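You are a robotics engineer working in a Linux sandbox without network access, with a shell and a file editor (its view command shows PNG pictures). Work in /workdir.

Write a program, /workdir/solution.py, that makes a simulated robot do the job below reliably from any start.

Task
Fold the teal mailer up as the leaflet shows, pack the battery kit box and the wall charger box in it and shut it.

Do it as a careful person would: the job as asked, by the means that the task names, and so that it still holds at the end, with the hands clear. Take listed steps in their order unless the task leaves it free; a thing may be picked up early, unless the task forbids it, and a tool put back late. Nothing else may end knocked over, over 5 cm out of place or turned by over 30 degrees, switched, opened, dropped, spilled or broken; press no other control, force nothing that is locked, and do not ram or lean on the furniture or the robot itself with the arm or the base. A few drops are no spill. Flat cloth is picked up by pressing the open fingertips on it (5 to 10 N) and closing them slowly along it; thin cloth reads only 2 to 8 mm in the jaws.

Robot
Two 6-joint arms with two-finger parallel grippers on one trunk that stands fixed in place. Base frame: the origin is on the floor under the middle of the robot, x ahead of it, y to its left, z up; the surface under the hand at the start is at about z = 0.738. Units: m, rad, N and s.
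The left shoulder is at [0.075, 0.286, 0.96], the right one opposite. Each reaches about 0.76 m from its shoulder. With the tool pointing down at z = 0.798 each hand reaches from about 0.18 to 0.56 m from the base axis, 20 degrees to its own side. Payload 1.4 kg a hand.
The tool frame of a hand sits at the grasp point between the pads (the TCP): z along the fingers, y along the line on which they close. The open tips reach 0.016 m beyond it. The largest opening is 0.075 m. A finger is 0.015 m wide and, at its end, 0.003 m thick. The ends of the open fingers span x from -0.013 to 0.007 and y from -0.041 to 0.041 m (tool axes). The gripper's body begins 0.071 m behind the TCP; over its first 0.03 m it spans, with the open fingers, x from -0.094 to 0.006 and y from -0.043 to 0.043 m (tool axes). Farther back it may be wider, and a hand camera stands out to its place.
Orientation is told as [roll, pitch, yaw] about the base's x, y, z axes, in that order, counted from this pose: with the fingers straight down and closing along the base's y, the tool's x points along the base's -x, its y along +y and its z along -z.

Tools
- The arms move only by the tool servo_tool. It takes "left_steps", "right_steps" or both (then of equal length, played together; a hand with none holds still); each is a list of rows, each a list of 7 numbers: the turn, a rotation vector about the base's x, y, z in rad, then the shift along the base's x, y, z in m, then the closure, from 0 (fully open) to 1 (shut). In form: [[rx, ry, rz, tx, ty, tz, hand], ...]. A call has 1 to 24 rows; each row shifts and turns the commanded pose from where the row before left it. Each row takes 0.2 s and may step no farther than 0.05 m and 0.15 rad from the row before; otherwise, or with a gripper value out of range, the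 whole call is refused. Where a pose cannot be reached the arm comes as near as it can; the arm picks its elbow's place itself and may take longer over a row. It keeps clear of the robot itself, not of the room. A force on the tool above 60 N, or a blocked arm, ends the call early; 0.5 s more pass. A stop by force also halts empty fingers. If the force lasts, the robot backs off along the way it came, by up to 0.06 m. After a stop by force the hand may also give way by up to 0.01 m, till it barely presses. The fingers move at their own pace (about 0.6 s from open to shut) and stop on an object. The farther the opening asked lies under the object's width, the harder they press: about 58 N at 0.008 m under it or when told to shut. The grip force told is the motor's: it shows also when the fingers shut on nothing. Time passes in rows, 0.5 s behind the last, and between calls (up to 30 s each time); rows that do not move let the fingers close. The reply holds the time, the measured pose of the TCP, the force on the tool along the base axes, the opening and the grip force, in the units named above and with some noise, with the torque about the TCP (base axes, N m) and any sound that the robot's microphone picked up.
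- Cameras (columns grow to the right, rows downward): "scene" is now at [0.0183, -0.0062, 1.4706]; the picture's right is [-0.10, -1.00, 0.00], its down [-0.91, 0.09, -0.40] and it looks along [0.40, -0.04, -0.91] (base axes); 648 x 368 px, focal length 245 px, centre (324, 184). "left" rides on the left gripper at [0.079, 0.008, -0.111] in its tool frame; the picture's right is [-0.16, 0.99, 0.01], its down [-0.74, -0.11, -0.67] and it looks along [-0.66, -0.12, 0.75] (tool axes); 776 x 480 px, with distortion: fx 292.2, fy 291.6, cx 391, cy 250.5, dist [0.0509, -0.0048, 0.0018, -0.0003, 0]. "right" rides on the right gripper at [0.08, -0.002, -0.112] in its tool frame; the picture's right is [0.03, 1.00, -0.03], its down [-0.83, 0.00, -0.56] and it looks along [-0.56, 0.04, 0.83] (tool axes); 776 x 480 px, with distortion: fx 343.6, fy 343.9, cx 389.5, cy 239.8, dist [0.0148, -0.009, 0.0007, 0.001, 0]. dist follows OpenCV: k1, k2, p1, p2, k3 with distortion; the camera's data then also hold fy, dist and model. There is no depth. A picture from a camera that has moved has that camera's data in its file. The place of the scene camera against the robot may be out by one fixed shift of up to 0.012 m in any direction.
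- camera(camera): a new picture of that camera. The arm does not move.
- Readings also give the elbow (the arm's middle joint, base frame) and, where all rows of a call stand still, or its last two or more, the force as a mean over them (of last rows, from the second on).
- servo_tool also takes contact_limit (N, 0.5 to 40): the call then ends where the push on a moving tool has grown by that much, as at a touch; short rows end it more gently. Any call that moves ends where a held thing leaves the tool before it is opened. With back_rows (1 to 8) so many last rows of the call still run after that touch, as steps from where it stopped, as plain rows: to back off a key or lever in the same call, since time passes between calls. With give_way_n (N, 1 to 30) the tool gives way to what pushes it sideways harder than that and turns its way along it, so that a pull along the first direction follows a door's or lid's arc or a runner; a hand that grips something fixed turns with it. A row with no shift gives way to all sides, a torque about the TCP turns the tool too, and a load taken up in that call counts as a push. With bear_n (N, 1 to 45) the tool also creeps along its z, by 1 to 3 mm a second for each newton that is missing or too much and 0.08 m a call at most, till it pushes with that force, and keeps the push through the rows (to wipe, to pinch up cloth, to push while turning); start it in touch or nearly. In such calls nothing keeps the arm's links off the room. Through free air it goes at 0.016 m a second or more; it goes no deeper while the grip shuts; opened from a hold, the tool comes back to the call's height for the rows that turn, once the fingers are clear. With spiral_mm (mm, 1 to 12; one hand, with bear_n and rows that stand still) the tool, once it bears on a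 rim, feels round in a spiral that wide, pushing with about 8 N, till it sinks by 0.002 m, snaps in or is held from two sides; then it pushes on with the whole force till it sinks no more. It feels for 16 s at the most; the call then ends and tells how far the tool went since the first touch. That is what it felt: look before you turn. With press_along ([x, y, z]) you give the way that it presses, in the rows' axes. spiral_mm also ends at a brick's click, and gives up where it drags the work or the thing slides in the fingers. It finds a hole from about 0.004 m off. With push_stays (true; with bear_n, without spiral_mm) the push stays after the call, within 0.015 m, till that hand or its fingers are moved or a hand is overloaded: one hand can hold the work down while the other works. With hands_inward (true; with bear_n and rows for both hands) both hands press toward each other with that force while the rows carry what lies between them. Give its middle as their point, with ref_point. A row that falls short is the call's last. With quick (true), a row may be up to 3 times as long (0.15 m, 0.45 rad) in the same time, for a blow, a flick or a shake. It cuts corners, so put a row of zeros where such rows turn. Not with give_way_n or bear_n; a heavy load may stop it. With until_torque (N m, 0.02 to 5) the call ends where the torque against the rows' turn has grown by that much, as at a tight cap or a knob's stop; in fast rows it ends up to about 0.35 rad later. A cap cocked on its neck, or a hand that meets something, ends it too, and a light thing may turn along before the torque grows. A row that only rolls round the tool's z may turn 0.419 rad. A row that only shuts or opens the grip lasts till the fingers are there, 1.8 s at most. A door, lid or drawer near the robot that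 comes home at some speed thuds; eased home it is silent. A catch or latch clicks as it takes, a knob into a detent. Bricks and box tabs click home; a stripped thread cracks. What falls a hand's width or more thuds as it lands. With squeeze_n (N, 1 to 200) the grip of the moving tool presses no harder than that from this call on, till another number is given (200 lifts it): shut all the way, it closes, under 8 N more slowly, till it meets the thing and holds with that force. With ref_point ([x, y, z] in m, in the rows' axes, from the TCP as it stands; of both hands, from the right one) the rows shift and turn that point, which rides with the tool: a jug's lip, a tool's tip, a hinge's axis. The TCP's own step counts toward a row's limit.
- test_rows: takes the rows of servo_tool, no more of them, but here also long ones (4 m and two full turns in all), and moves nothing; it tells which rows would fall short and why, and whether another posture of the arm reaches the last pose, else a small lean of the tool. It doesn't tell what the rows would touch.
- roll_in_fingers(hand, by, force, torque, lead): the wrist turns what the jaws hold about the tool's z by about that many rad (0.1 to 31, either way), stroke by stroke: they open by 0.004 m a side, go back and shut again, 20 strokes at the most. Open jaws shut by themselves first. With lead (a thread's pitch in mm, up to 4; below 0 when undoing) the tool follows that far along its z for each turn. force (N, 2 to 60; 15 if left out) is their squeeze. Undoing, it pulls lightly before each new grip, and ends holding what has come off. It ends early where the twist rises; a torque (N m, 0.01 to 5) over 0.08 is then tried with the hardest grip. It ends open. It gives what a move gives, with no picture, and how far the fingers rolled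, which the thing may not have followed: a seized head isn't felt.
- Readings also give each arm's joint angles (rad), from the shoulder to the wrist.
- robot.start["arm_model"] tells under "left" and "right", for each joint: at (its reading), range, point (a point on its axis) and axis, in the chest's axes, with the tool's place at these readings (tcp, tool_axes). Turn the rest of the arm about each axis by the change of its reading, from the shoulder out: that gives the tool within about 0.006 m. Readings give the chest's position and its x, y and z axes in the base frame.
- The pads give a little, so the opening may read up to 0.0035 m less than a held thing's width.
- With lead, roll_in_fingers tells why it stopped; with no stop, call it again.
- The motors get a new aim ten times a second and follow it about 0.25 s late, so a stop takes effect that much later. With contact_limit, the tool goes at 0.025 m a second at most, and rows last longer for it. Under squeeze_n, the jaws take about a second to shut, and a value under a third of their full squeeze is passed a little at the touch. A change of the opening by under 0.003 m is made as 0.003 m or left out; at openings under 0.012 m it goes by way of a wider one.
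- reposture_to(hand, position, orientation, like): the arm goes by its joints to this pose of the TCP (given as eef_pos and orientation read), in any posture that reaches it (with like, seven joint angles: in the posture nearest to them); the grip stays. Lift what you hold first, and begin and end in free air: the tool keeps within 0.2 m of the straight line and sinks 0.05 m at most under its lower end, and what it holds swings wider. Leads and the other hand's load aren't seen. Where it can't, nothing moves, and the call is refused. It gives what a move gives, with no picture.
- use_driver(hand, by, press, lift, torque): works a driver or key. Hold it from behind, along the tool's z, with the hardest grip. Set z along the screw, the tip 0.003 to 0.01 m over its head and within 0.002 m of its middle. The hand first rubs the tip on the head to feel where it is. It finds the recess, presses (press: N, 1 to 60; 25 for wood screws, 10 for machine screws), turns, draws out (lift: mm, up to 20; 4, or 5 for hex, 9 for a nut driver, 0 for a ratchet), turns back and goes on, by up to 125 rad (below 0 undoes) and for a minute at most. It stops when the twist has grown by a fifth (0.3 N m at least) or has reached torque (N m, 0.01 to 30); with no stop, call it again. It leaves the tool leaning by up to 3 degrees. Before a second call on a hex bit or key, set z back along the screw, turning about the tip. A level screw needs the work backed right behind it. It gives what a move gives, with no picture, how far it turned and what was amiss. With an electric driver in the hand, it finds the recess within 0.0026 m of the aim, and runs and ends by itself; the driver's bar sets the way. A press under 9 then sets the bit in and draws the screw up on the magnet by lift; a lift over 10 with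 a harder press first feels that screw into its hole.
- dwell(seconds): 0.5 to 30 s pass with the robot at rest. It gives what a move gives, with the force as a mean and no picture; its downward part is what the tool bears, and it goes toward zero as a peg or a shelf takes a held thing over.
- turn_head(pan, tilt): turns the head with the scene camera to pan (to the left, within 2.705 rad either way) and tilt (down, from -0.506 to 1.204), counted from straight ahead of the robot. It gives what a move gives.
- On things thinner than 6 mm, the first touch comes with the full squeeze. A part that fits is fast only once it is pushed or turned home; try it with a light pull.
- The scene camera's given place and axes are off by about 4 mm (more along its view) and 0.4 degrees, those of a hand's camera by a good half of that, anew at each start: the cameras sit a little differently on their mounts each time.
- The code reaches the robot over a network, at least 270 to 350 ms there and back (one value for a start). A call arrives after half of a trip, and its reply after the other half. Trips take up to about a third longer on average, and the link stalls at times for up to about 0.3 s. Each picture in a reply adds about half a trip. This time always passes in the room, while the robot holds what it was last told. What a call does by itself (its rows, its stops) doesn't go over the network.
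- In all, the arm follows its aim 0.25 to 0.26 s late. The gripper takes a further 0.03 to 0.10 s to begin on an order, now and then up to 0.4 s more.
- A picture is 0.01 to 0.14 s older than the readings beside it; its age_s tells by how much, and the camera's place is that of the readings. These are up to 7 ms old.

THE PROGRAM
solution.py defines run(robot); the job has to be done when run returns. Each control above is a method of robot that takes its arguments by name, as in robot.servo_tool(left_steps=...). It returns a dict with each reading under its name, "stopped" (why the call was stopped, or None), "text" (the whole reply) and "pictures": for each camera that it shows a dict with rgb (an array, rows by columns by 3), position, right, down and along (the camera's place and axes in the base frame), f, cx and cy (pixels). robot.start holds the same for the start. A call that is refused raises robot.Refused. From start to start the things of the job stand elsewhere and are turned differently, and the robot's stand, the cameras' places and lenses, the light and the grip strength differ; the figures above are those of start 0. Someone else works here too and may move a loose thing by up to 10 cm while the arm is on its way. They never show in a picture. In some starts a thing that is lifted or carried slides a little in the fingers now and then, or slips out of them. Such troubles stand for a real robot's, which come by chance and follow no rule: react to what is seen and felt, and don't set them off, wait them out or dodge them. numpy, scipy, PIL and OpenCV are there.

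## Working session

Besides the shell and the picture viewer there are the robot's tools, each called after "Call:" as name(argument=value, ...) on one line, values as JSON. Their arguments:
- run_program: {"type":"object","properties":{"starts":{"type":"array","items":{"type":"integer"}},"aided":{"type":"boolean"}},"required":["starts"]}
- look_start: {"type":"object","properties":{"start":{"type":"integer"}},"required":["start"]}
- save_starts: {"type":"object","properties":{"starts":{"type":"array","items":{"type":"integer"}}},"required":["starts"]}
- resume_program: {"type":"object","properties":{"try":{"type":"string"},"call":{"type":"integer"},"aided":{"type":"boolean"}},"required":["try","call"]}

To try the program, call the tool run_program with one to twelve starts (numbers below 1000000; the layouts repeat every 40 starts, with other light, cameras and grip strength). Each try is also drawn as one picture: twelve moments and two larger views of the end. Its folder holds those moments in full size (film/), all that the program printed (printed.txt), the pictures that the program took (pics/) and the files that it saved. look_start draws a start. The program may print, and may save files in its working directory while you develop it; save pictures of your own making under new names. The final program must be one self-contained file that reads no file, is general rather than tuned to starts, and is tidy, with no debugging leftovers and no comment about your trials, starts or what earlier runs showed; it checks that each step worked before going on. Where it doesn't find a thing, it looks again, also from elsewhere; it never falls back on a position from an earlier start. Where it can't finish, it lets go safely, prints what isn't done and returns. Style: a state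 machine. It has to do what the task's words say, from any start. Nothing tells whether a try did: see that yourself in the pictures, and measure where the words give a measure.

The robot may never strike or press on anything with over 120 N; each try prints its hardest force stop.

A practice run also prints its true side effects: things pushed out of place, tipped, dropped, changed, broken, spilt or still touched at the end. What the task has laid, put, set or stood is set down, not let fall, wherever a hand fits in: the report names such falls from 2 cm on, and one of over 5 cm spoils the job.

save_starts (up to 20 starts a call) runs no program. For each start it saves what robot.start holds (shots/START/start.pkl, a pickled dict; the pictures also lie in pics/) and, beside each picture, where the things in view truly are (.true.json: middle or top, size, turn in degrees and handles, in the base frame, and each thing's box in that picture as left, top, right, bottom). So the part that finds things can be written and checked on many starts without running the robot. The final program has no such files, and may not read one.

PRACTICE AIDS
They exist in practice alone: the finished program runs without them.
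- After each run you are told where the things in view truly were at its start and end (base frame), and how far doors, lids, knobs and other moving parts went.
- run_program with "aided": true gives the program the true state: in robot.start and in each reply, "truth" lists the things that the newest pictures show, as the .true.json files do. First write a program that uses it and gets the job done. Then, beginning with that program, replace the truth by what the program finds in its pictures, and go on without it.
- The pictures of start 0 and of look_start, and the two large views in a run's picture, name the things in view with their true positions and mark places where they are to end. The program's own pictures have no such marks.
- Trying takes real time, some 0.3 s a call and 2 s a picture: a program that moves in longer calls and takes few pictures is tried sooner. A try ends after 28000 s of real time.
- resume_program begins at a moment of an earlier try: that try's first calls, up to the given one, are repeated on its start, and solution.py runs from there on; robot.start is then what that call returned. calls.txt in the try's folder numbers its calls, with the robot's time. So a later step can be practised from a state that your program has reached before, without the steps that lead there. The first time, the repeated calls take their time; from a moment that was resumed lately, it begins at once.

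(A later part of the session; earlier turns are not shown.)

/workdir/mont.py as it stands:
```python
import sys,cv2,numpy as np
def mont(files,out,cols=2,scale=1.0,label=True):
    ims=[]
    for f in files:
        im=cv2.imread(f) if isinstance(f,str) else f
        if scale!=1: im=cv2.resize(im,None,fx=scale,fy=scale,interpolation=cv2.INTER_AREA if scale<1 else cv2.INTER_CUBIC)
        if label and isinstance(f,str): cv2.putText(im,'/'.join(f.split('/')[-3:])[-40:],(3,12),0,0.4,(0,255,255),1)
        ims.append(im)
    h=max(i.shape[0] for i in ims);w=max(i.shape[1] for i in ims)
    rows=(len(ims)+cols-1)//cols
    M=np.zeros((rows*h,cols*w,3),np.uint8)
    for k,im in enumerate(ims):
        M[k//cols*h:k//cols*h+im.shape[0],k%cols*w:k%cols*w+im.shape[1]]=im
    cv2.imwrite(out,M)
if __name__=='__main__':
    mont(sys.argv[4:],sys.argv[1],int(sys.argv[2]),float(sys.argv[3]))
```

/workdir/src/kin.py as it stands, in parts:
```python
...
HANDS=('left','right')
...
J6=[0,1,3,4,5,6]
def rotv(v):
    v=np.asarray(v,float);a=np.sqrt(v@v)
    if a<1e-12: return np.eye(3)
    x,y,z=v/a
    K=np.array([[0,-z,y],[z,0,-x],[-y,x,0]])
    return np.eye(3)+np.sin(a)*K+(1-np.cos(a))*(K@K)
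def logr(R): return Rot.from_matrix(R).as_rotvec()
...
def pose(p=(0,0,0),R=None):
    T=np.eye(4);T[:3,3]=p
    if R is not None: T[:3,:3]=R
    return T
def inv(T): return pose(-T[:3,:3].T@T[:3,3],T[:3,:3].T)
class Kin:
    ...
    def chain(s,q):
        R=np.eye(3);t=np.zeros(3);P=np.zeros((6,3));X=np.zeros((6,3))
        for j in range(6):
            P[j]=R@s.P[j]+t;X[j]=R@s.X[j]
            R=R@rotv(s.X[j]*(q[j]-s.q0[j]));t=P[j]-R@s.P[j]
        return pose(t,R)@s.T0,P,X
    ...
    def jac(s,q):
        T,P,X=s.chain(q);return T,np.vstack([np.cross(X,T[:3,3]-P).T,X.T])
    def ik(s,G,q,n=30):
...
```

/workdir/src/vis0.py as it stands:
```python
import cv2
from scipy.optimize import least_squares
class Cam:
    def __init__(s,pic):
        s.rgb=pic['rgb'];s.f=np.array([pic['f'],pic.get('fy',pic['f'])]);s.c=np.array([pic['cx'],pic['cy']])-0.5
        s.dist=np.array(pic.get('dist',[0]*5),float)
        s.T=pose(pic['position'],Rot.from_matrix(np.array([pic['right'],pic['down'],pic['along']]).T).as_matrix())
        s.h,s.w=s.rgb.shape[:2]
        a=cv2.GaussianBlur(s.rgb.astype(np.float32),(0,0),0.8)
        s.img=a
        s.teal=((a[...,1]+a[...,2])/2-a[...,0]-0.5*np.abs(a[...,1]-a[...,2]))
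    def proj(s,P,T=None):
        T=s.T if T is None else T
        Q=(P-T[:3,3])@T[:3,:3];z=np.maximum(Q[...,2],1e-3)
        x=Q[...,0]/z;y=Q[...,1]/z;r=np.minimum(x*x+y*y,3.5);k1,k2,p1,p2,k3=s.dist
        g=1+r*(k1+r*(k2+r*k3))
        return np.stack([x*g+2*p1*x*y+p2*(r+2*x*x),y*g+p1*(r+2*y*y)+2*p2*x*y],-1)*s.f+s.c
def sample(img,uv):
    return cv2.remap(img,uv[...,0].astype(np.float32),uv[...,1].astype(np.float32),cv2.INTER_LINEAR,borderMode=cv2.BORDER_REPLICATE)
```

```bash
cd /workdir; cat > t3.py <<'E'
import pickle,copy
exec(open('src/kin.py').read());exec(open('src/vis0.py').read())
np.set_printoptions(precision=1,suppress=True,linewidth=220)
D=pickle.load(open('tmp/cal.pkl','rb'))
def grav(K,q):
    T,P,X=K.chain(q)
    ms=[(1,1.5,(P[1]+P[2])/2),(2,1.0,(P[2]+P[3])/2),(3,0.45,P[4]),(4,0.4,P[5]),(5,0.75,(T@[-0.035,0,-0.09,1])[:3])]
    return np.array([sum(m*9.81*(np.cross(c-P[j],[0,0,-1])@X[j]) for k,m,c in ms if k>=j) for j in range(6)])
for key,L in D.items():
    K=Kin(L[0]['st'],key[1]);print(key,len(L))
    for l in L: l['q']=K.ik(l['E'],l['q'])[0];l['g']=grav(K,l['q'])
    for name,use in(('base',[0,1,4]),('gain',[0,1,6]),('len',[0,1,7]),('sag',[0,1,2]),('base+sag',[0,1,2,4]),('len+sag',[0,1,2,7]),('base+len+sag',[0,1,2,4,7]),('base+sag+err',[0,1,2,4,5]),('all',list(range(8)))):
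        def res(x,raw=False):
            p=np.zeros((8,6));p[use]=x.reshape(-1,6);o=[]
            for l in L:
                T,P,X=K.chain(l['q']+p[0]+p[2]*l['g']+p[3]*np.tanh(l['g']/0.05)+p[5]*np.tanh((l['qc']-l['q'])/0.002)+p[6]*(l['q']-K.q0))
                T[:3,3]+=p[7,0]*(P[2]-P[1])+p[7,1]*(P[3]-P[2])+p[7,2]*(P[5]-P[3])+p[7,3]*X[1]
                E=pose(K.P[0])@pose(p[4,:3],rotv(p[4,3:]))@pose(-K.P[0])@T
                M=inv(l['E'])@l['C']@pose(p[1,:3],rotv(p[1,3:]))
                d=inv(E@M)@l['Ct'];e=np.r_[d[:3,3],logr(d[:3,:3])]
                o.append(np.r_[((l['Ct']@inv(M))[:3,3]-E[:3,3]),e[3:]]*1000 if raw else np.linalg.solve(np.linalg.cholesky(l['cov']+np.diag([0.0003**2]*3+[0.001**2]*3)),e))
            return np.array(o) if raw else np.r_[np.ravel(o),p[0]/0.05,p[1]/np.r_[[.002]*3,[.004]*3],p[2]/0.01,p[3]/0.01,p[4]/0.01,p[5]/0.01,p[6]/0.02,p[7]/0.02]
        o=least_squares(res,np.zeros(6*len(use)),max_nfev=6);x=o.x
        print(' ',name,round(o.cost),res(x,True).std(0),np.round(x*1000,1) if name in('base+sag+err',) else '')
E
python3 t3.py
```

```text
('005_start4', 'left') 13
  base 539 [1.9 1.8 1.4 2.9 3.5 3.6] 
  gain 1046 [2.2 2.4 1.9 6.6 7.5 4.9] 
  len 815 [1.8 2.1 2.  5.1 5.4 3.8] 
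  sag 1164 [2.3 2.6 1.8 6.8 8.4 5.4] 
  base+sag 459 [1.8 1.7 1.2 2.5 3.2 3.2] 
  len+sag 649 [1.7 2.1 1.6 4.4 4.6 3.7] 
  base+len+sag 350 [1.6 1.3 1.  2.8 2.8 3. ] 
  base+sag+err 322 [1.4 1.4 0.9 2.1 2.9 3. ] [-10.1  -4.1  13.3 -71.9 -34.3 -20.7   0.3  -0.    0.9   3.2   3.   -2.4   0.    1.7   0.9   0.4  26.1   3.2 -12.4  -0.7   1.    1.5 -23.2   0.4  -4.   -1.6  -1.   -1.   -1.8  -0.6]
  all 191 [1.1 0.7 0.7 2.1 2.2 2.8] 
('005_start4', 'right') 14
  base 204 [1.1 1.1 0.8 2.3 2.1 2.4] 
  gain 469 [1.2 1.3 1.9 2.3 3.  4.1] 
  len 347 [1.1 0.8 1.7 2.9 3.5 2.4] 
  sag 549 [1.  1.8 1.9 2.2 3.  4.1] 
  base+sag 164 [1.  1.  0.8 1.5 2.1 2.4] 
  len+sag 319 [1.1 0.8 1.7 2.1 3.4 2.4] 
  base+len+sag 133 [1.  0.6 0.7 1.6 2.  2.2] 
  base+sag+err 80 [0.6 0.7 0.7 1.4 1.9 1.4] [ -9.2   5.7  16.1 -27.8 -22.7  11.8  -1.2   4.6  -1.2  -0.4  -0.8   1.4  -0.    0.7  -1.8   8.2  -0.9   2.1  -5.3   0.4  -1.5  -8.6 -23.3  -0.4  -2.9  -2.4  -2.1  -0.6  -2.7  -1.4]
  all 68 [0.6 0.6 0.5 1.4 1.7 1.4] 
('005_start25', 'left') 13
  base 477 [1.7 1.3 1.3 3.8 5.1 3.8] 
  gain 715 [1.6 2.2 1.7 3.4 5.2 5.7] 
  len 797 [1.7 1.9 2.4 4.  5.  5.1] 
  sag 820 [1.5 2.7 1.6 4.4 4.4 5.9] 
  base+sag 370 [1.6 1.3 1.1 3.3 3.  3.5] 
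  len+sag 543 [1.5 2.  1.5 4.1 3.4 4.1] 
  base+len+sag 309 [1.5 1.3 0.9 3.3 3.2 3.1] 
  base+sag+err 284 [1.5 1.3 0.9 3.1 2.8 2.4] [ -4.2 -18.4  37.3 -68.5 -14.4  48.7   3.    1.1   6.    2.8  -4.9  -8.3   0.    1.8  -2.5   9.   18.7  -6.8  -8.3   0.3  -0.1   4.9 -10.5   0.2  -2.7  -1.7  -0.3   1.2  -0.8  -3. ]
  all 167 [1.1 1.1 0.7 3.1 2.3 2.3] 
('005_start25', 'right') 14
  base 275 [1.  1.2 0.6 5.2 2.3 3. ] 
  gain 495 [1.  1.8 1.7 4.  5.8 3.4] 
  len 602 [1.  2.2 1.9 4.9 3.7 3.4] 
  sag 528 [0.8 2.2 1.7 3.9 4.7 3.6] 
  base+sag 208 [1.  1.1 0.6 3.3 2.  2.7] 
  len+sag 493 [0.9 2.1 1.7 3.5 3.9 2.8] 
  base+len+sag 174 [0.8 0.8 0.6 3.4 1.9 2.6] 
  base+sag+err 114 [0.7 0.8 0.5 3.4 1.7 1.5] [  3.7  -2.8  10.8  41.7  -3.3  12.3  -0.4  -0.9   1.4  -0.4  -3.8  -0.2   0.    0.8  -1.5   6.3  10.6   6.2  11.9  -0.6  -5.6  -5.2 -15.9   0.1  -2.9  -0.7   0.   -2.2  -1.8  -1.6]
  all 84 [0.5 0.6 0.5 2.9 1.7 1.6] 
```

```bash
cd /workdir; python3 - <<'E'
import pickle,numpy as np
exec(open('src/kin.py').read())
np.set_printoptions(precision=2,suppress=True,linewidth=170)
def grav(K,q):
    T,P,X=K.chain(q)
    ms=[(1,1.5,(P[1]+P[2])/2),(2,1.0,(P[2]+P[3])/2),(3,0.45,P[4]),(4,0.4,P[5]),(5,0.75,(T@[-0.035,0,-0.09,1])[:3])]
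    return np.array([sum(m*9.81*(np.cross(c-P[j],[0,0,-1])@X[j]) for k,m,c in ms if k>=j) for j in range(6)])
for run,hs in(('005_start4',HANDS),('005_start25',['right'])):
  st,log=pickle.load(open(f'runs/{run}/log.pkl','rb'))
  for h in hs:
    K=Kin(st,h);E=[];T=[];G=[]
    for l in log:
        if 'r' in l:
            q=np.array(l['r'][h+'_joint angles'])[J6]
            E.append(q-l['qc'][h]);T.append(K.jac(q)[1].T@np.r_[l['r'][h+'_force'],l['r'][h+'_moment']]);G.append(grav(K,q))
    E=np.array(E);T=np.array(T);G=np.array(G)
    for j in range(6):
        A=np.c_[E[:,j],G[:,j],np.ones(len(E))];x=np.linalg.lstsq(A,T[:,j],rcond=None)[0]
        print(h,j,x,round(np.std(A@x-T[:,j]),3),round(T[:,j].std(),3),round(np.abs(G[:,j]).mean(),2))
E
```

```text
left 0 [-0.88  0.   -0.04] 0.203 0.203 0.0
left 1 [13.6   0.05 -0.45] 0.389 0.437 8.88
left 2 [33.4  0.1  0. ] 0.467 0.577 5.35
left 3 [-8.2  -0.01  0.12] 0.384 0.409 0.34
left 4 [ 1.74 -0.08  0.01] 0.096 0.099 0.08
left 5 [ 0.55 -0.12 -0.02] 0.058 0.059 0.01
right 0 [19.99  0.    0.03] 0.208 0.225 0.0
right 1 [-3.69 -0.    0.17] 0.319 0.324 7.42
right 2 [57.42 -0.57  3.34] 0.418 0.763 5.4
right 3 [-13.09  -1.03   0.76] 0.417 0.534 0.41
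right 4 [-0.82 -0.02 -0.07] 0.121 0.122 0.07
right 5 [ 1.13 -0.44  0.05] 0.065 0.067 0.01
right 0 [17.78  0.   -0.  ] 0.269 0.276 0.0
right 1 [-4.67  0.06 -0.48] 0.339 0.394 8.31
right 2 [38.78 -0.84  5.  ] 0.424 0.66 5.44
right 3 [-14.9   -0.65   0.52] 0.393 0.497 0.36
right 4 [ 1.16 -0.14 -0.02] 0.104 0.105 0.1
right 5 [ 0.72  0.95 -0.01] 0.076 0.078 0.01
```

```bash
cd /workdir; cat > src/a_math.py <<'E'
import cv2
import numpy as np
from scipy.spatial.transform import Rotation

HANDS = ("left", "right")
SIDE = {"left": 1, "right": -1}
OTHER = {"left": "right", "right": "left"}
MM = 1e-3
DEG = np.pi / 180
EX, EY, EZ = np.eye(3)


# ---------------------------------------------------------------- geometry

def unit(v):
    v = np.asarray(v, float)
    return v / (np.linalg.norm(v, axis=-1, keepdims=True) + 1e-12)


def cross(a, b):
    a, b = np.asarray(a), np.asarray(b)
    return a[..., [1, 2, 0]] * b[..., [2, 0, 1]] - a[..., [2, 0, 1]] * b[..., [1, 2, 0]]


def rotv(v):
    v = np.asarray(v, float)
    angle = np.sqrt(v @ v)
    if angle < 1e-12:
        return np.eye(3)
    x, y, z = v / angle
    k = np.array([[0, -z, y], [z, 0, -x], [-y, x, 0]])
    return np.eye(3) + np.sin(angle) * k + (1 - np.cos(angle)) * (k @ k)


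def logr(rot):
    return Rotation.from_matrix(rot).as_rotvec()


def pose(p=(0, 0, 0), rot=None):
    t = np.eye(4)
    t[:3, 3] = p
    if rot is not None:
        t[:3, :3] = rot
    return t


def inv(t):
    return pose(-t[:3, :3].T @ t[:3, 3], t[:3, :3].T)


def apply(t, points):
    return np.asarray(points, float) @ t[:3, :3].T + t[:3, 3]


def gap(a, b):
    """Shift and turn that lead from pose a to pose b."""
    return b[:3, 3] - a[:3, 3], logr(b[:3, :3] @ a[:3, :3].T)


def blend(a, b, u):
    shift, turn = gap(a, b)
    return pose(a[:3, 3] + u * shift, rotv(u * turn) @ a[:3, :3])


def wrap(angle, period=2 * np.pi):
    return (angle + period / 2) % period - period / 2

E
cat > src/b_arm.py <<'E'

# ---------------------------------------------------------------- arms

JOINTS = [0, 1, 3, 4, 5, 6]
TOOL_DOWN = np.diag([-1.0, 1.0, -1.0])
TIP = pose([0.003, 0, 0.016])

# An arm's errors: joint zeros, base pose, sag under load, link lengths, play, camera mount.
ZERO, BASE, SAG, LENGTH, PLAY, MOUNT = (slice(0, 6), slice(6, 12), slice(12, 18), slice(18, 21),
                                        slice(21, 27), slice(27, 33))
ERROR_MEAN = np.r_[np.zeros(12), 0, 0.001, 0.0005, 0.007, 0.007, 0.005, np.zeros(3), np.full(6, -0.0015),
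                   np.zeros(6)]
ERROR_SPREAD = np.r_[0.02, 0.02, 0.02, 0.05, 0.04, 0.04, np.full(3, 0.012), np.full(3, 0.015),
                     1e-6, 0.001, 0.002, 0.005, 0.005, 0.005, np.full(3, 0.005), np.full(6, 0.0012),
                     0.002, 0.002, 0.003, np.full(3, 0.004)]


def read_pose(reply, hand):
    turn = Rotation.from_euler("xyz", reply[hand + "_orientation"]).as_matrix()
    return pose(reply[hand + "_eef_pos"], turn @ TOOL_DOWN)


class Arm:
    """Kinematics of one arm, what is known of its errors, and how its soft joints trail their aim."""

    def __init__(self, start, hand):
        model = start["arm_model"][hand]
        self.hand = hand
        chest = np.round(start["chest position"], 3)
        self.q0 = np.array(model["at"])[JOINTS]
        self.points = np.array(model["point"])[JOINTS] + chest
        self.axes = unit(np.array(model["axis"])[JOINTS])
        self.low, self.high = np.array(model["range"])[JOINTS].T
        self.tcp0 = pose(model["tcp"] + chest, Rotation.from_matrix(np.array(model["tool_axes"]).T).as_matrix())
        self.mount = inv(read_pose(start, hand)) @ picture_pose(start["pictures"][hand])
        self.errors = ERROR_MEAN.copy()
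        self.sightings = []
        self.q = self.q0.copy()
        self.goal_q = self.q0.copy()
        self.aim_q = self.q0.copy()
        self.aim = self.tcp0.copy()
        self.way = np.zeros(6)
        self.trim = np.zeros(6)
        self.grip = 0.0
        # The lag of each joint is linear in (1, load, way, way * |load|).
        self.lag = np.zeros((6, 4))
        self.lag[:, 2] = [0.006, 0.008, 0.008, 0.018, 0.014, 0.012]
        self.lag[1:3, 3] = 0.0013
        spread = [[0.004, 1e-6, 0.004, 1e-6]] + [[0.004, 0.001, 0.004, 0.0007]] * 2 + [[0.005, 0.01, 0.007, 0.01]] * 3
        self.lag_cov = np.array([np.diag(s) ** 2 for s in spread])
        self.take(start)

    def take(self, reply):
        rough = np.array(reply[self.hand + "_joint angles"])[JOINTS]
        tcp, jac = self.jacobian(rough)
        shift, turn = gap(tcp, read_pose(reply, self.hand))
        weight = np.r_[np.full(3, 1 / 0.0001), np.full(3, 1 / 0.0005)]
        rows = np.vstack([jac * weight[:, None], np.eye(6) / 0.001])
        self.q = rough + np.linalg.lstsq(rows, np.r_[np.r_[shift, turn] * weight, np.zeros(6)], rcond=None)[0]
        self.force = np.array(reply.get(self.hand + "_mean force", reply[self.hand + "_force"]))
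        self.width = reply[self.hand + "_width"]

    def chain(self, q):
        rot, shift = np.eye(3), np.zeros(3)
        points, axes = np.zeros((6, 3)), np.zeros((6, 3))
        for j in range(6):
            points[j], axes[j] = rot @ self.points[j] + shift, rot @ self.axes[j]
            rot = rot @ rotv(self.axes[j] * (q[j] - self.q0[j]))
            shift = points[j] - rot @ self.points[j]
        return pose(shift, rot) @ self.tcp0, points, axes

    def jacobian(self, q):
        tcp, points, axes = self.chain(q)
        return tcp, np.vstack([cross(axes, tcp[:3, 3] - points).T, axes.T])

    def load(self, q):
        """The torque of the arm's own weight at each joint."""
        tcp, p, axes = self.chain(q)
        mass = np.array([0, 1.5, 1.0, 0.45, 0.4, 0.75])
        centre = np.array([p[0], (p[1] + p[2]) / 2, (p[2] + p[3]) / 2, p[4], p[5], apply(tcp, [-0.035, 0, -0.09])])
        moment = np.cumsum((mass[:, None] * centre)[::-1], 0)[::-1] - np.cumsum(mass[::-1])[::-1, None] * p
        return 9.81 * (moment[:, 0] * axes[:, 1] - moment[:, 1] * axes[:, 0])

    def true_tcp(self, q, way, errors=None, load=None):
        e = self.errors if errors is None else errors
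        load = self.load(q) if load is None else load
        tcp, p, _ = self.chain(q + e[ZERO] + e[SAG] * load + e[PLAY] * way)
        tcp[:3, 3] += e[LENGTH] @ (p[[2, 3, 5]] - p[[1, 2, 3]]) - self.points[0]
        return pose(self.points[0] + e[BASE][:3], rotv(e[BASE][3:])) @ tcp

    def true_camera(self, q, way, errors=None, load=None):
        e = self.errors if errors is None else errors
        return self.true_tcp(q, way, e, load) @ self.mount @ pose(e[MOUNT][:3], rotv(e[MOUNT][3:]))

    @property
    def tip(self):
        return self.true_tcp(self.q, self.way) @ TIP

    @property
    def goal(self):
        return self.true_tcp(self.goal_q, self.way) @ TIP

    def solve(self, target, q, forward=None, margin=0.05):
        """Joint angles near q that bring the fingertips to the target, and by how much they miss it."""
        forward = forward or (lambda q: self.true_tcp(q, self.way) @ TIP)
        for _ in range(25):
            shift, turn = gap(forward(q), target)
            miss = np.r_[shift, 0.2 * turn]
            if miss @ miss < 1e-9:
                break
            jac = self.jacobian(q)[1] * np.r_[1, 1, 1, 0.2, 0.2, 0.2][:, None]
            step = jac.T @ np.linalg.solve(jac @ jac.T + 2e-5 * np.eye(6), miss)
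            q = np.clip(q + step * min(1, 0.4 / np.abs(step).max()), self.low + margin, self.high - margin)
        return q, np.sqrt(miss @ miss)

    def solve_read(self, target, q):
        return self.solve(target, q, lambda q: self.chain(q)[0], -0.05)[0]

    def lag_terms(self, q):
        load = self.load(q)
        return np.c_[np.ones(6), load, self.way, self.way * np.abs(load)]

    def row_to(self, q, extra=0.0):
        """The servo row whose aim leads the joints by their lag, so that they come to rest at q."""
        self.way = np.clip(self.way + (q - self.goal_q) / 0.003, -1, 1)
        self.goal_q = q
        lead = (self.lag_terms(q) * self.lag).sum(1) + self.trim + extra
        self.aim_q = np.clip(q + lead, self.low + 0.01, self.high - 0.01)
        aim = self.chain(self.aim_q)[0]
        shift, turn = gap(self.aim, aim)
        self.aim = aim
        return [*map(float, turn), *map(float, shift), float(self.grip)]

    def learn_lag(self):
        terms = self.lag_terms(self.q)
        for j in np.flatnonzero(np.abs(self.way) > 0.99):
            gain = self.lag_cov[j] @ terms[j]
            gain /= terms[j] @ gain + 0.004 ** 2
            self.lag[j] += gain * np.clip(self.aim_q[j] - self.q[j] - terms[j] @ self.lag[j], -0.03, 0.03)
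            self.lag_cov[j] -= np.outer(gain, terms[j] @ self.lag_cov[j])
            self.lag_cov[j, 0, 0] += 0.0005 ** 2

    def calibrate(self):
        """Fit the arm's errors to the camera poses that its pictures gave."""
        def misfit(errors):
            out = []
            for q, way, load, seen, whiten in self.sightings:
                d = inv(seen) @ self.true_camera(q, way, errors, load)
                out.append(whiten @ np.r_[d[:3, 3], logr(d[:3, :3])])
            return np.array(out)

        for k in range(5):
            now = misfit(self.errors)
            trust = np.repeat(1 / np.sqrt(1 + (now ** 2).mean(1) / (4 if k > 1 else 1e4)), 6)
            slopes = [(misfit(self.errors + 1e-3 * step) - now).ravel() / 1e-3 for step in np.diag(ERROR_SPREAD)]
            rows = np.vstack([np.array(slopes).T * trust[:, None], np.eye(len(ERROR_MEAN))])
            wanted = np.r_[-now.ravel() * trust, (ERROR_MEAN - self.errors) / ERROR_SPREAD]
            self.errors = self.errors + ERROR_SPREAD * np.linalg.lstsq(rows, wanted, rcond=None)[0]
        return np.sqrt((misfit(self.errors) ** 2).mean(1))

E
cat > src/c_vision.py <<'E'

# ---------------------------------------------------------------- pictures

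def picture_pose(picture):
    axes = np.array([picture["right"], picture["down"], picture["along"]]).T
    return pose(picture["position"], Rotation.from_matrix(axes).as_matrix())


def sample(image, uv):
    uv = uv.astype(np.float32)
    return cv2.remap(image, uv[..., 0], uv[..., 1], cv2.INTER_LINEAR, borderMode=cv2.BORDER_REPLICATE)


class View:
    """One picture with its camera."""

    def __init__(self, name, picture):
        self.name = name
        self.rgb = np.asarray(picture["rgb"])
        self.size = np.array(self.rgb.shape[1::-1])
        self.focal = np.array([picture["f"], picture.get("fy", picture["f"])])
        self.centre = np.array([picture["cx"], picture["cy"]]) - 0.5
        self.dist = np.array(picture.get("dist", np.zeros(5)), float)
        self.pose = picture_pose(picture)
        self.image = cv2.GaussianBlur(self.rgb.astype(np.float32), (0, 0), 0.6 if name == "scene" else 0.8)
        r, g, b = np.moveaxis(self.image, 2, 0)
        self.light = (r + g + b) / 3
        self.chroma = np.minimum(g, b) - r
        self.teal = self.chroma / (self.light + 20)

    def project(self, points, camera=None):
        camera = self.pose if camera is None else camera
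        local = (points - camera[:3, 3]) @ camera[:3, :3]
        depth = np.maximum(local[..., 2], 1e-3)
        x, y = local[..., 0] / depth, local[..., 1] / depth
        r = np.minimum(x * x + y * y, 3.5)
        k1, k2, p1, p2, k3 = self.dist
        scale = 1 + r * (k1 + r * (k2 + r * k3)) + 2 * np.clip(p1 * y + p2 * x, -0.02, 0.02)
        return np.stack([x * scale + p2 * r, y * scale + p1 * r], -1) * self.focal + self.centre

    def rays(self, uv):
        matrix = np.array([[self.focal[0], 0, self.centre[0]], [0, self.focal[1], self.centre[1]], [0, 0, 1]])
        flat = cv2.undistortPoints(np.asarray(uv, float).reshape(-1, 1, 2), matrix, self.dist)[:, 0]
        return np.c_[flat, np.ones(len(flat))] @ self.pose[:3, :3].T

    def on_level(self, uv, z):
        rays = self.rays(uv)
        return self.pose[:3, 3] + rays * ((z - self.pose[2, 3]) / np.minimum(rays[:, 2:], -1e-3))

    def holds(self, uv, border=2):
        return (uv > border).all(-1) & (uv < self.size - 1 - border).all(-1)


# The outline of the flat blank's left half in mm: x towards the lid, y to the left.
OUTLINE = [
    [(-135.5, 11), (-135.5, 104)], [(-133.3, 106), (-131, 141), (-117.7, 165.7), (-73, 165.7)],
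    [(-67.5, 168), (-67.5, 177)], [(-63.5, 178), (-60.5, 249), (60.5, 249), (63.5, 178)],
    [(73, 165.7), (117.7, 165.7), (131, 141), (132.7, 115)],
    [(140, 107), (145, 117), (152, 127), (163, 137), (176, 146.5), (192, 155), (238, 155), (257, 96)],
    [(267, 90.5), (306, 90.5), (314, 89), (321, 84.5), (326, 78), (327.5, 70), (327.5, 0)]]
HALF_CARD = 1.5 * MM


def outline_points(step=4.0):
    points, normals = [], []
    for line in OUTLINE:
        for a, b in zip(np.array(line[:-1], float), np.array(line[1:], float)):
            count = int(np.linalg.norm(b - a) / step)
            along = unit(b - a)
            for u in (np.arange(count) + 0.5) / count:
                x, y = (a + u * (b - a)) * MM
                for side in (1, -1):
                    points.append([x, side * y, HALF_CARD])
                    normals.append([-along[1], side * along[0], 0])
    return np.array(points), np.array(normals)


def search_blank(view, z):
    """The pose at which the flat blank's outline best matches the teal seen on the level z, and how well."""
    cell = 0.005
    xs, ys = np.arange(-0.2, 1.15, cell), np.arange(-0.8, 1.0, cell)
    grid = np.stack([*np.meshgrid(xs, ys, indexing="ij"), np.full((len(xs), len(ys)), z)], -1)
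    uv = view.project(grid)
    teal = ((sample(view.teal, uv) > 0.15) & view.holds(uv)).astype(np.float32)
    points, normals = outline_points()
    best = (-1.0, None)
    for yaw in np.arange(-180, 180, 3) * DEG:
        kernel = np.zeros((145, 145), np.float32)
        for offset, sign in ((-0.012, 1), (-0.03, 1), (0.012, -2)):
            cells = np.round((points + offset * normals) @ rotv(yaw * EZ).T / cell).astype(int) + 72
            np.add.at(kernel, (cells[:, 0], cells[:, 1]), sign / (2 * len(points)))
        _, score, _, (j, i) = cv2.minMaxLoc(cv2.matchTemplate(teal, kernel, cv2.TM_CCORR))
        if score > best[0]:
            best = (score, pose([xs[i + 72], ys[j + 72], z], rotv(yaw * EZ)))
    return best[1], best[0]


def camera_over_blank(view, camera, spread, reaches):
    """Refine a camera's pose in the flat blank's frame. Gives the pose, its covariance and the edge count."""
    points, normals = outline_points()
    x, count, info = np.zeros(6), 0, np.diag(spread ** -2.0)

    def moved(x):
        return camera @ pose(x[:3], rotv(x[3:]))

    for reach in reaches:
        now = moved(x)
        uv = view.project(points, now)
        across = unit(view.project(points + cross(normals, EZ) * MM, now) - uv)[:, ::-1] * [-1, 1]
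        across *= np.sign(((view.project(points + normals * MM, now) - uv) * across).sum(1))[:, None]
        steps = np.arange(-reach - 4, reach + 4.1, 0.5)
        line = uv[:, None] + steps[:, None] * across[:, None]
        chroma, light, teal = (sample(a, line) for a in (view.chroma, view.light, view.teal))
        inside = view.holds(line)
        drop = (chroma[:, 6:-10] - chroma[:, 10:-6]) * (inside[:, :-16] & inside[:, 16:])
        drop *= (light[:, 16:] > 0.8 * light[:, :-16]) & (teal[:, :-16] > teal[:, 16:] + 0.15)
        best = (drop * np.exp(-0.5 * (steps[8:-8] / reach) ** 2)).argmax(1)
        near = np.clip(best[:, None] + np.arange(-2, 3), 0, drop.shape[1] - 1)
        peak = np.take_along_axis(drop, near, 1)
        good = (peak[:, 2] > 6) & ((points - now[:3, 3]) @ now[:3, 2] > 0.03)
        if good.sum() < 20:
            return now, np.linalg.inv(info), 0
        peak = np.maximum(peak - 0.5 * peak[:, 2:3], 1e-6)
        found = (uv + ((peak * steps[8:-8][near]).sum(1) / peak.sum(1))[:, None] * across)[good]

        def misfit(x):
            return ((view.project(points[good], moved(x)) - found) * across[good]).sum(1)

        for _ in range(5):
            miss = misfit(x)
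            slopes = np.array([(misfit(x + 1e-5 * e) - miss) / 1e-5 for e in np.eye(6)]).T
            scale = max(reach / 6, 0.7)
            weight = 1 / (scale ** 2 + miss ** 2)
            info = slopes.T @ (slopes * weight[:, None]) + np.diag(spread ** -2.0)
            x = x - np.linalg.solve(info, slopes.T @ (weight * miss) + x / spread ** 2)
        count = int((np.abs(misfit(x)) < 1.2).sum())
    return moved(x), np.linalg.inv(info), count

E
cat > src/e_rig.py <<'E'

# ---------------------------------------------------------------- the robot as a whole

class Trouble(Exception):
    """A step did not work out."""


def attitude(heading, tilt=0.0, roll=0.0):
    """A hand's turn, in degrees: its body lies towards the heading from its tips; tilt swings the tips that way."""
    return rotv(heading * DEG * EZ) @ rotv(roll * DEG * EX) @ rotv(-tilt * DEG * EY) @ TOOL_DOWN


class Rig:
    """Moves the fingertips to true poses and takes pictures."""

    def __init__(self, robot):
        self.robot = robot
        self.arms = {hand: Arm(robot.start, hand) for hand in HANDS}
        self.scene_fix = np.eye(4)
        self.heard = ""

    def call(self, name, **arguments):
        reply = getattr(self.robot, name)(**arguments)
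        for arm in self.arms.values():
            arm.take(reply)
        return reply

    def look(self, name):
        view = View(name, self.robot.camera(camera=name)["pictures"][name])
        if name == "scene":
            view.pose = view.pose @ self.scene_fix
        else:
            arm = self.arms[name]
            arm.q = arm.solve_read(view.pose @ inv(arm.mount), arm.q)
            view.pose = arm.true_camera(arm.q, arm.way)
        return view

    def play(self, rows, **options):
        count = len(next(iter(rows.values())))
        parts = int(np.ceil(count / 24))
        for part in np.array_split(np.arange(count), parts):
            steps = {hand + "_steps": rows[hand][part[0]:part[-1] + 1] for hand in rows}
            reply = self.call("servo_tool", **steps, **options)
            if reply["stopped"] or "out of reach" in reply["text"]:
                print([l for l in reply["text"].split("\n") if "reach" in l], reply["stopped"])
                raise Trouble("a move was cut short")
        return reply

    def move(self, paths, speed=0.15, free=False, **options):
        """Lead the fingertips along straight lines through poses; the hands pass their k-th poses together."""
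        paths = {hand: [self.arms[hand].goal] + (path if isinstance(path, list) else [path])
                 for hand, path in paths.items()}
        spans = np.max([[max(np.linalg.norm(shift) / (0.2 * speed), np.linalg.norm(turn) / min(0.1, speed), 1e-3)
                         for shift, turn in map(gap, path, path[1:])] for path in paths.values()], 0)
        marks = []
        for k, span in enumerate(spans):
            count = int(np.ceil(span))
            marks += [(k, (i + 1) / count) for i in range(count)]
        if speed > 0.06 and spans[-1] > 0.3:
            marks[-1:] = [(len(spans) - 1, 1 - rest / count) for rest in (0.45, 0.12, 0)]
        rows = {}
        for hand, path in paths.items():
            arm, rows[hand] = self.arms[hand], []
            for k, u in marks:
                q, miss = arm.solve(blend(path[k], path[k + 1], u), arm.goal_q)
                if miss > 0.004:
                    print("miss", hand, miss, q)
                if free:
                    arm.trim *= 0.7
                rows[hand].append(arm.row_to(q))
        reply = self.play(rows, **options)
        if free:
            for hand in paths:
                self.arms[hand].learn_lag()
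        return reply

    def settle(self, hands, within=0.0012, tries=3):
        """Trim the aims until the fingertips rest where they should."""
        for _ in range(tries):
            rows = {}
            for hand in hands:
                arm = self.arms[hand]
                if np.linalg.norm(gap(arm.tip, arm.goal)[0]) > within:
                    goal = arm.goal_q
                    short = goal - arm.q
                    arm.trim += 0.8 * short * (short * arm.way > 0)
                    arm.trim += 0.5 * short * (short * arm.way <= 0)
                    arm.goal_q = goal - short * (np.abs(short) > 0.002)
                    rows[hand] = [arm.row_to(goal)]
            if not rows:
                return
            self.play(rows)

    def set_grip(self, grips, **options):
        for hand, grip in grips.items():
            self.arms[hand].grip = grip
        return self.play({hand: [[0.0] * 6 + [float(grip)]] for hand, grip in grips.items()}, **options)

    def swing(self, goals):
        """Go by the joints to these joint angles."""
        starts = {hand: self.arms[hand].goal_q for hand in goals}
        count = 1
        for hand, q in goals.items():
            way = [self.arms[hand].chain(starts[hand] + u * (q - starts[hand]))[0] for u in np.linspace(0, 1, 9)]
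            for shift, turn in map(gap, way, way[1:]):
                count = max(count, int(np.ceil(8 * max(np.linalg.norm(shift) / 0.04, np.linalg.norm(turn) / 0.13))))
        sizes = np.r_[0.3, np.ones(count - 1), 0.5, 0.2, 0.06]
        rows = {}
        for hand, q in goals.items():
            arm, rows[hand] = self.arms[hand], []
            for u in np.cumsum(sizes) / sizes.sum():
                arm.trim *= 0.7
                rows[hand].append(arm.row_to(starts[hand] + u * (q - starts[hand])))
        self.play(rows)
        for hand in goals:
            self.arms[hand].learn_lag()

E
cat > src/f_job.py <<'E'

# ---------------------------------------------------------------- the job

class Job:
    def __init__(self, robot):
        self.rig = Rig(robot)
        self.arms = self.rig.arms
        self.box = None

    def rest_q(self, hand):
        arm = self.arms[hand]
        side = SIDE[hand]
        return arm.solve(pose([0.27, side * 0.5, 0.96], attitude(side * 20, 10)), np.array([-0.6, 0.3, 1.6, 1.1, 1.57, 0]))[0]

    def find_blank(self):
        rig = self.rig
        rig.swing({hand: self.rest_q(hand) for hand in HANDS})
        rig.call("turn_head", pan=0.2, tilt=1.05)
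        view = rig.look("scene")
        box, score = search_blank(view, 0.74)
        spread = np.r_[0.05, 0.05, 0.02, 0.05, 0.05, 0.05]
        camera, cov, count = camera_over_blank(view, inv(box) @ view.pose, spread, (10, 5, 3))
        box = view.pose @ inv(camera)
        self.box = pose(box[:3, 3], rotv(np.arctan2(box[1, 0], box[0, 0]) * EZ))
        spread = np.r_[np.full(3, 0.01), np.full(3, 0.005)]
        camera, cov, count = camera_over_blank(view, inv(self.box) @ view.pose, spread, (5, 3, 3))
        rig.scene_fix = inv(view.pose) @ self.box @ camera
        print("blank", score, count, self.box[:3, 3])

    def survey_poses(self, hand):
        """Joint angles from which the hand's camera sees much of the blank, spread over the working space."""
        arm, side, out = self.arms[hand], SIDE[hand], []
        for x, y, z, turn, tilt, roll in ((-0.02, 0.06, 0.19, 0, -5, 0), (-0.10, 0.20, 0.09, 30, 15, 15), (0.10, 0.20, 0.10, -50, 20, -10),
                                          (0.14, 0.03, 0.12, -20, 0, 20), (0.04, -0.08, 0.10, 60, 0, -20), (-0.10, -0.06, 0.09, 20, 15, 0), (-0.06, 0.08, 0.08, -70, -10, 0)):
            for shrink in (0, 0.04, 0.08, 0.12, 0.16, 0.2):
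                p = apply(self.box, [x, side * y, z])
                away = p[:2] - arm.points[0, :2]
                p[:2] -= unit(away) * shrink * np.sign(np.linalg.norm(away) - 0.35)
                p[0] = max(p[0], 0.28)
                bearing = np.arctan2(away[1], away[0])
                target = pose(p, attitude(bearing / DEG + side * turn, tilt + 100 * shrink, side * roll))
                q, miss = arm.solve(target, np.array([-side * bearing, 0.5, 1.5, 1.0, 1.57, 0]))
                if miss < 1e-3 and q[2] > 0.6 and arm.chain(q)[1][3:, 0].min() > 0.22:
                    out.append(q)
                    break
        return out

    def calibrate(self):
        rig = self.rig
        for hand in HANDS:
            arm = self.arms[hand]
            arm.grip = 1.0
            for q in self.survey_poses(hand):
                rig.swing({hand: q})
                view = rig.look(hand)
                first = len(arm.sightings) < 1
                spread = np.r_[np.full(3, 0.02), np.full(3, 0.1 if first else 0.05)]
                camera, cov, count = camera_over_blank(view, inv(self.box) @ view.pose, spread, (70, 40, 20, 10, 5, 4)[0 if first else 1:])
                if count > 70:
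                    whiten = np.linalg.inv(np.linalg.cholesky(2 * cov + np.diag(np.repeat([0.0005, 0.0015], 3) ** 2)))
                    arm.sightings.append((arm.q, arm.way, arm.load(arm.q), self.box @ camera, whiten))
                    fit = arm.calibrate()
                print(hand, count, np.round(gap(view.pose, self.box @ camera)[0] / MM, 1), np.round(gap(arm.goal, arm.tip)[0] / MM, 1), np.round((arm.q-arm.goal_q)*1000))
            print(np.round(fit, 1))
            rig.swing({hand: self.rest_q(hand)})

E
cat > src/z_dev.py <<'E'

import pickle, time, os, traceback
np.set_printoptions(precision=1, suppress=True, linewidth=200)
SHORT={'front wall':'F','back wall':'B','lid':'lid','tuck flap':'tuck'}
for _s in ('left','right'):
    for _a,_b in (('front ear','FE'),('back ear','BE'),('outer wall','O'),('wall top','T'),('inner wall','I'),('lid wing','W')): SHORT[_s+' '+_a]=_s[0]+_b
class Spy:
    def __init__(s, robot, n=0):
        s.r=robot; s.n=n; s.start=robot.start; s.Refused=robot.Refused; s.truth={}; s.log=[]; s.note(robot.start); s.last=robot.start
    def note(s, r):
        s.fresh=set()
        for t in r.get('truth') or []: s.truth[t['name']]=t; s.fresh.add(t['name'])
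    def __getattr__(s, name):
        f=getattr(s.r,name)
        def g(**k):
            s.n+=1; r=f(**k); s.note(r); s.last=r
            for l in r['text'].split('\n'):
                if not any(l.startswith(p) for p in ('left_','right_','time_s','chest','head pan','left joints','right joints','taken')): print('   [%d] %s'%(s.n,l))
            return r
        return g
    def angles(s):
        return ' '.join('%s=%.0f'%(b,s.truth['teal mailer '+a]['now']) for a,b in SHORT.items() if 'teal mailer '+a in s.fresh and abs(s.truth['teal mailer '+a]['now'])>0.4)
    def box(s):
        t=s.truth.get('teal mailer'); return '' if t is None else '%s %s t%s'%(t['centre'],t['yaw'],t['tilt'])
def save(job,name):
    r=job.rig.robot; job.rig.robot=None
    st=dict(job=dict(job.__dict__),rig=dict(job.rig.__dict__),arms={h:dict(a.__dict__) for h,a in job.arms.items()},n=r.n)
    del st['job']['rig'],st['job']['arms'],st['rig']['arms']
    pickle.dump(st,open('ck_%s.pkl'%name,'wb')); job.rig.robot=r; print('CHECKPOINT',name,r.n)
def load(robot,path):
    st=pickle.load(open(path,'rb'))
    job=Job.__new__(Job); job.__dict__=st['job']; job.rig=Rig.__new__(Rig); job.rig.__dict__=st['rig']
    job.arms=job.rig.arms={}
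    for h,d in st['arms'].items(): a=Arm.__new__(Arm); a.__dict__=d; job.arms[h]=a
    job.rig.robot=Spy(robot,st['n']) if robot else None
    return job
def show(job,tag,hands=HANDS):
    s=job.rig.robot; o='%d %s'%(s.n,tag)
    for h in hands:
        a=job.arms[h]; B=inv(job.box)
        o+=' | %s %s e%s F%s w%.1f'%(h[0],(B@a.tip)[:3,3]*1000,B[:3,:3]@gap(a.goal,a.tip)[0]*1000,B[:3,:3]@a.force,a.width*1000)
    print(o,'|',s.angles(),s.box())
E
cat > exp/e3.py <<'E'
def run(robot):
    print(os.getcwd(), os.path.exists('/workdir/src/a_math.py'))
    job=Job(Spy(robot)); rig=job.rig
    job.find_blank(); job.calibrate(); rig.look('scene'); show(job,'cal'); save(job,'cal')
    L,R=job.arms['left'],job.arms['right']
    rig.swing({'left':L.solve(pose([0.38,0.13,0.86],attitude(0)),L.q)[0],'right':R.solve(pose([0.40,-0.03,0.97],attitude(90,75)),np.array([0.5,0.5,1.5,0,1.57,0]))[0]})
    out=[]
    for g,hd in((1,0),(0,0),(0,-45),(0,-90),(1,-90),(1,-130),(1,-45),(1,45)):
        L.grip=g
        rig.move({'left':pose([0.38,0.13,0.86],attitude(hd))},free=True)
        v=rig.look('right'); out.append((g,L.tip@inv(TIP),v.__dict__))
    pickle.dump(out,open('fingers.pkl','wb'))
E
cat > mk.sh <<'E'
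cat src/[a-y]_*.py src/z_dev.py $1 > solution.py; python3 -m py_compile solution.py
E
sh mk.sh exp/e3.py
```

```text
(no output)
```

Call:
run_program(starts=[25], aided=true)

```text
start 25: the program ran to its end; ended at 104 s after 51 calls; force stops 0; side effects: none; picture: runs/006_start25/film.png
truly, at the start (base frame, m): teal mailer middle [0.388, 0.061, 0.741], turned -97.0 degrees; battery kit box middle [0.363, -0.287, 0.749], turned -110.0 degrees; teal mailer inside top [0.392, 0.06, 0.743], turned -97.0 degrees; wall charger box middle [0.474, -0.202, 0.752], turned 157.0 degrees; lens ring middle [0.42, -0.539, 0.756], turned -116.0 degrees; teal mailer left inner wall middle [0.413, 0.278, 0.741], turned to 0.0 degrees (shut 90.0, open 0.0); yellow cloth middle [0.5, 0.51, 0.758], its own corners [[0.584, 0.517, 0.746], [0.528, 0.459, 0.742], [0.413, 0.496, 0.741], [0.47, 0.626, 0.743]], 29% lying open; camera module middle [0.446, -0.486, 0.758], turned -116.0 degrees; teal mailer left front ear middle [0.304, 0.207, 0.741], turned to -0.0 degrees (shut 90.0, open 0.0); teal mailer left wall top middle [0.409, 0.241, 0.741], turned to 0.0 degrees (shut 90.0, open 0.0); camera module middle [0.466, -0.443, 0.758], turned -116.0 degrees; loudspeaker middle [0.444, -0.607, 0.757], turned -116.0 degrees; sim reader middle [0.467, -0.559, 0.758], turned -116.0 degrees; teal mailer left outer wall middle [0.404, 0.203, 0.741], turned to 0.0 degrees (shut 90.0, open 0.0); vibration motor middle [0.491, -0.51, 0.757], turned -116.0 degrees; parts carrier middle [0.487, -0.545, 0.748], turned -116.0 degrees
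truly, at the end (base frame, m): teal mailer middle [0.388, 0.061, 0.741], turned -97.0 degrees; battery kit box middle [0.363, -0.287, 0.749], turned -110.0 degrees; teal mailer inside top [0.392, 0.06, 0.743], turned -97.0 degrees; wall charger box middle [0.474, -0.202, 0.752], turned 157.0 degrees; teal mailer left outer wall middle [0.404, 0.203, 0.741], turned to 0.0 degrees (shut 90.0, open 0.0); teal mailer left wall top middle [0.409, 0.241, 0.741], turned to 0.0 degrees (shut 90.0, open 0.0); teal mailer left front ear middle [0.304, 0.207, 0.741], turned to -0.0 degrees (shut 90.0, open 0.0); teal mailer front wall middle [0.288, 0.073, 0.741], turned to 0.0 degrees (shut 90.0, open 0.0); teal mailer left back ear middle [0.503, 0.183, 0.741], turned to 0.0 degrees (shut 90.0, open 0.0); teal mailer left inner wall middle [0.413, 0.278, 0.741], turned to 0.0 degrees (shut 90.0, open 0.0); teal mailer back wall middle [0.488, 0.049, 0.741], turned to -0.0 degrees (shut 90.0, open 0.0); teal mailer right outer wall middle [0.371, -0.081, 0.741], turned to 0.0 degrees (shut 90.0, open 0.0); teal mailer right back ear middle [0.471, -0.085, 0.741], turned to 0.0 degrees (shut 90.0, open 0.0); teal mailer right wall top middle [0.367, -0.119, 0.741], turned to 0.0 degrees (shut 90.0, open 0.0); teal mailer left lid wing middle [0.602, 0.16, 0.741], turned to 0.0 degrees (shut 90.0, open 0.0); teal mailer lid middle [0.587, 0.038, 0.741], turned to -0.0 degrees (shut 90.0, open 0.0)
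truly, parts that move: teal mailer left inner wall turns from 90 (shut) to 0 (open) degrees: 0 at the start, 0 to 0 on the way, 0 at the end; teal mailer left front ear turns from 90 (shut) to 0 (open) degrees: -0 at the start, -0 to -0 on the way, -0 at the end; teal mailer left wall top turns from 90 (shut) to 0 (open) degrees: 0 at the start, 0 to 0 on the way, 0 at the end; teal mailer left outer wall turns from 90 (shut) to 0 (open) degrees: 0 at the start, 0 to 0 on the way, 0 at the end; teal mailer front wall turns from 90 (shut) to 0 (open) degrees: 0 at the start, 0 to 0 on the way, 0 at the end; teal mailer back wall turns from 90 (shut) to 0 (open) degrees: -0 at the start, -0 to -0 on the way, -0 at the end; teal mailer left back ear turns from 90 (shut) to 0 (open) degrees: 0 at the start, 0 to 0 on the way, 0 at the end; teal mailer right front ear turns from 90 (shut) to 0 (open) degrees: -0 at the start, -0 to -0 on the way, -0 at the end
/workdir/runs/006_start25 True
blank 0.9965115785598755 422 [0.4 0.1 0.7]
left 300 [ -8.6 -17.5  -6.2] [-1.8  2.5  1.1] [-2. -2. -0. 11.  3.  1.]
left 199 [-2.2  6.4  4.7] [ 0.8 -0.1  0.1] [-1.  0. -1. -2.  1.  3.]
left 259 [-0.1 -4.7  4.4] [ 0.2  0.7 -1.6] [-2. -1.  7. -9. -0.  2.]
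left 184 [ 2.   4.1 -1.3] [-0.8 -1.3  0.2] [ 2. -2.  1. -0. -3. -3.]
left 163 [ 1.2  2.7 -0.6] [-0.8  0.8 -1.9] [-2.  2.  5. -1. -4.  4.]
left 248 [ 1.8 -1.1  0.3] [ 0.8  1.  -0.7] [ 0. -0.  3. -3.  6. -6.]
left 134 [ 1.4 -0.7  2.2] [ 1.1 -1.1  0.7] [ 1.  1. -5.  1.  1. -3.]
[0.7 0.6 0.5 1.3 0.8 0.4 0.9]
right 268 [ 1.3 -9.8  8.8] [-1.8 -1.6 -0.4] [0. 1. 3. 7. 2. 8.]
right 176 [ 2.5 -1.6 -1.2] [-1.4  2.1 -1.1] [ 6.  2.  1. -4. -6. -1.]
right 306 [ 2.2  0.3 -0.2] [-0.1 -0.5  0.6] [-1.  1. -5.  6. -1. -1.]
right 216 [ 1.4 -2.1 -1.3] [0.7 0.9 0.5] [ 0. -1. -1. -4.  0.  2.]
right 183 [ 0.7 -5.9 -1.8] [2.7 2.9 1.5] [  1.   8. -19.   2.  -0.   2.]
right 190 [-1.6 -2.8  0.5] [ 0.6 -1.9 -1.1] [-2.  1.  2.  2.  2. -7.]
right 110 [3.1 1.2 1.3] [-0.5 -0.6 -0.5] [ 1.  4. -2.  5.  0. -2.]
[1.  0.5 0.4 0.9 1.6 1.1 0.8]
34 cal | l [-165.8  432.8  214.2] e[ 0.7 -0.4  2.3] F[ 0.2 -1.2 -2.6] w0.0 | r [ -51.7 -560.9  213.9] e[0.7 0.3 1.1] F[ 3.  -2.   0.6] w0.0 |  [0.388, 0.061, 0.741] -97.0 t0
CHECKPOINT cal 34
```

```bash
cd /workdir; cat > lib.py <<'E'
import glob
for _f in sorted(glob.glob('/workdir/src/[a-z]_*.py')): exec(compile(open(_f).read(),_f,'exec'))
from mont import mont
E
cat > t4.py <<'E'
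from lib import *
out=pickle.load(open('runs/006_start25/fingers.pkl','rb'));ims=[]
for k,(g,T,d) in enumerate(out):
    v=View.__new__(View);v.__dict__=d
    if k in(0,3,4):
        A,Z=np.meshgrid(np.arange(-110,110,0.4),np.arange(-170,30,0.4))
        P=np.stack([A,0*A,Z],-1) if k==0 else np.stack([0*A-3,A,Z],-1)
        im=sample(v.rgb,v.project(apply(T,P/1000)))[...,::-1].astype(float);im=(255*(im/255)**0.55).astype(np.uint8)
        for a in range(-110,110,10):
            for z in range(-170,30,10): cv2.circle(im,(int((a+110)*2.5),int((z+170)*2.5)),1 if a%50 or z%50 else 3,(0,0,255),-1)
        ims.append(im)
for k in (1,2,7): ims.append((255*(out[k][2]['rgb'][::-1,::-1,::-1][:,100:650]/255)**0.55).astype(np.uint8))
mont(ims,'tmp/m.png',3)
E
python3 t4.py
```

```text
(no output)
```

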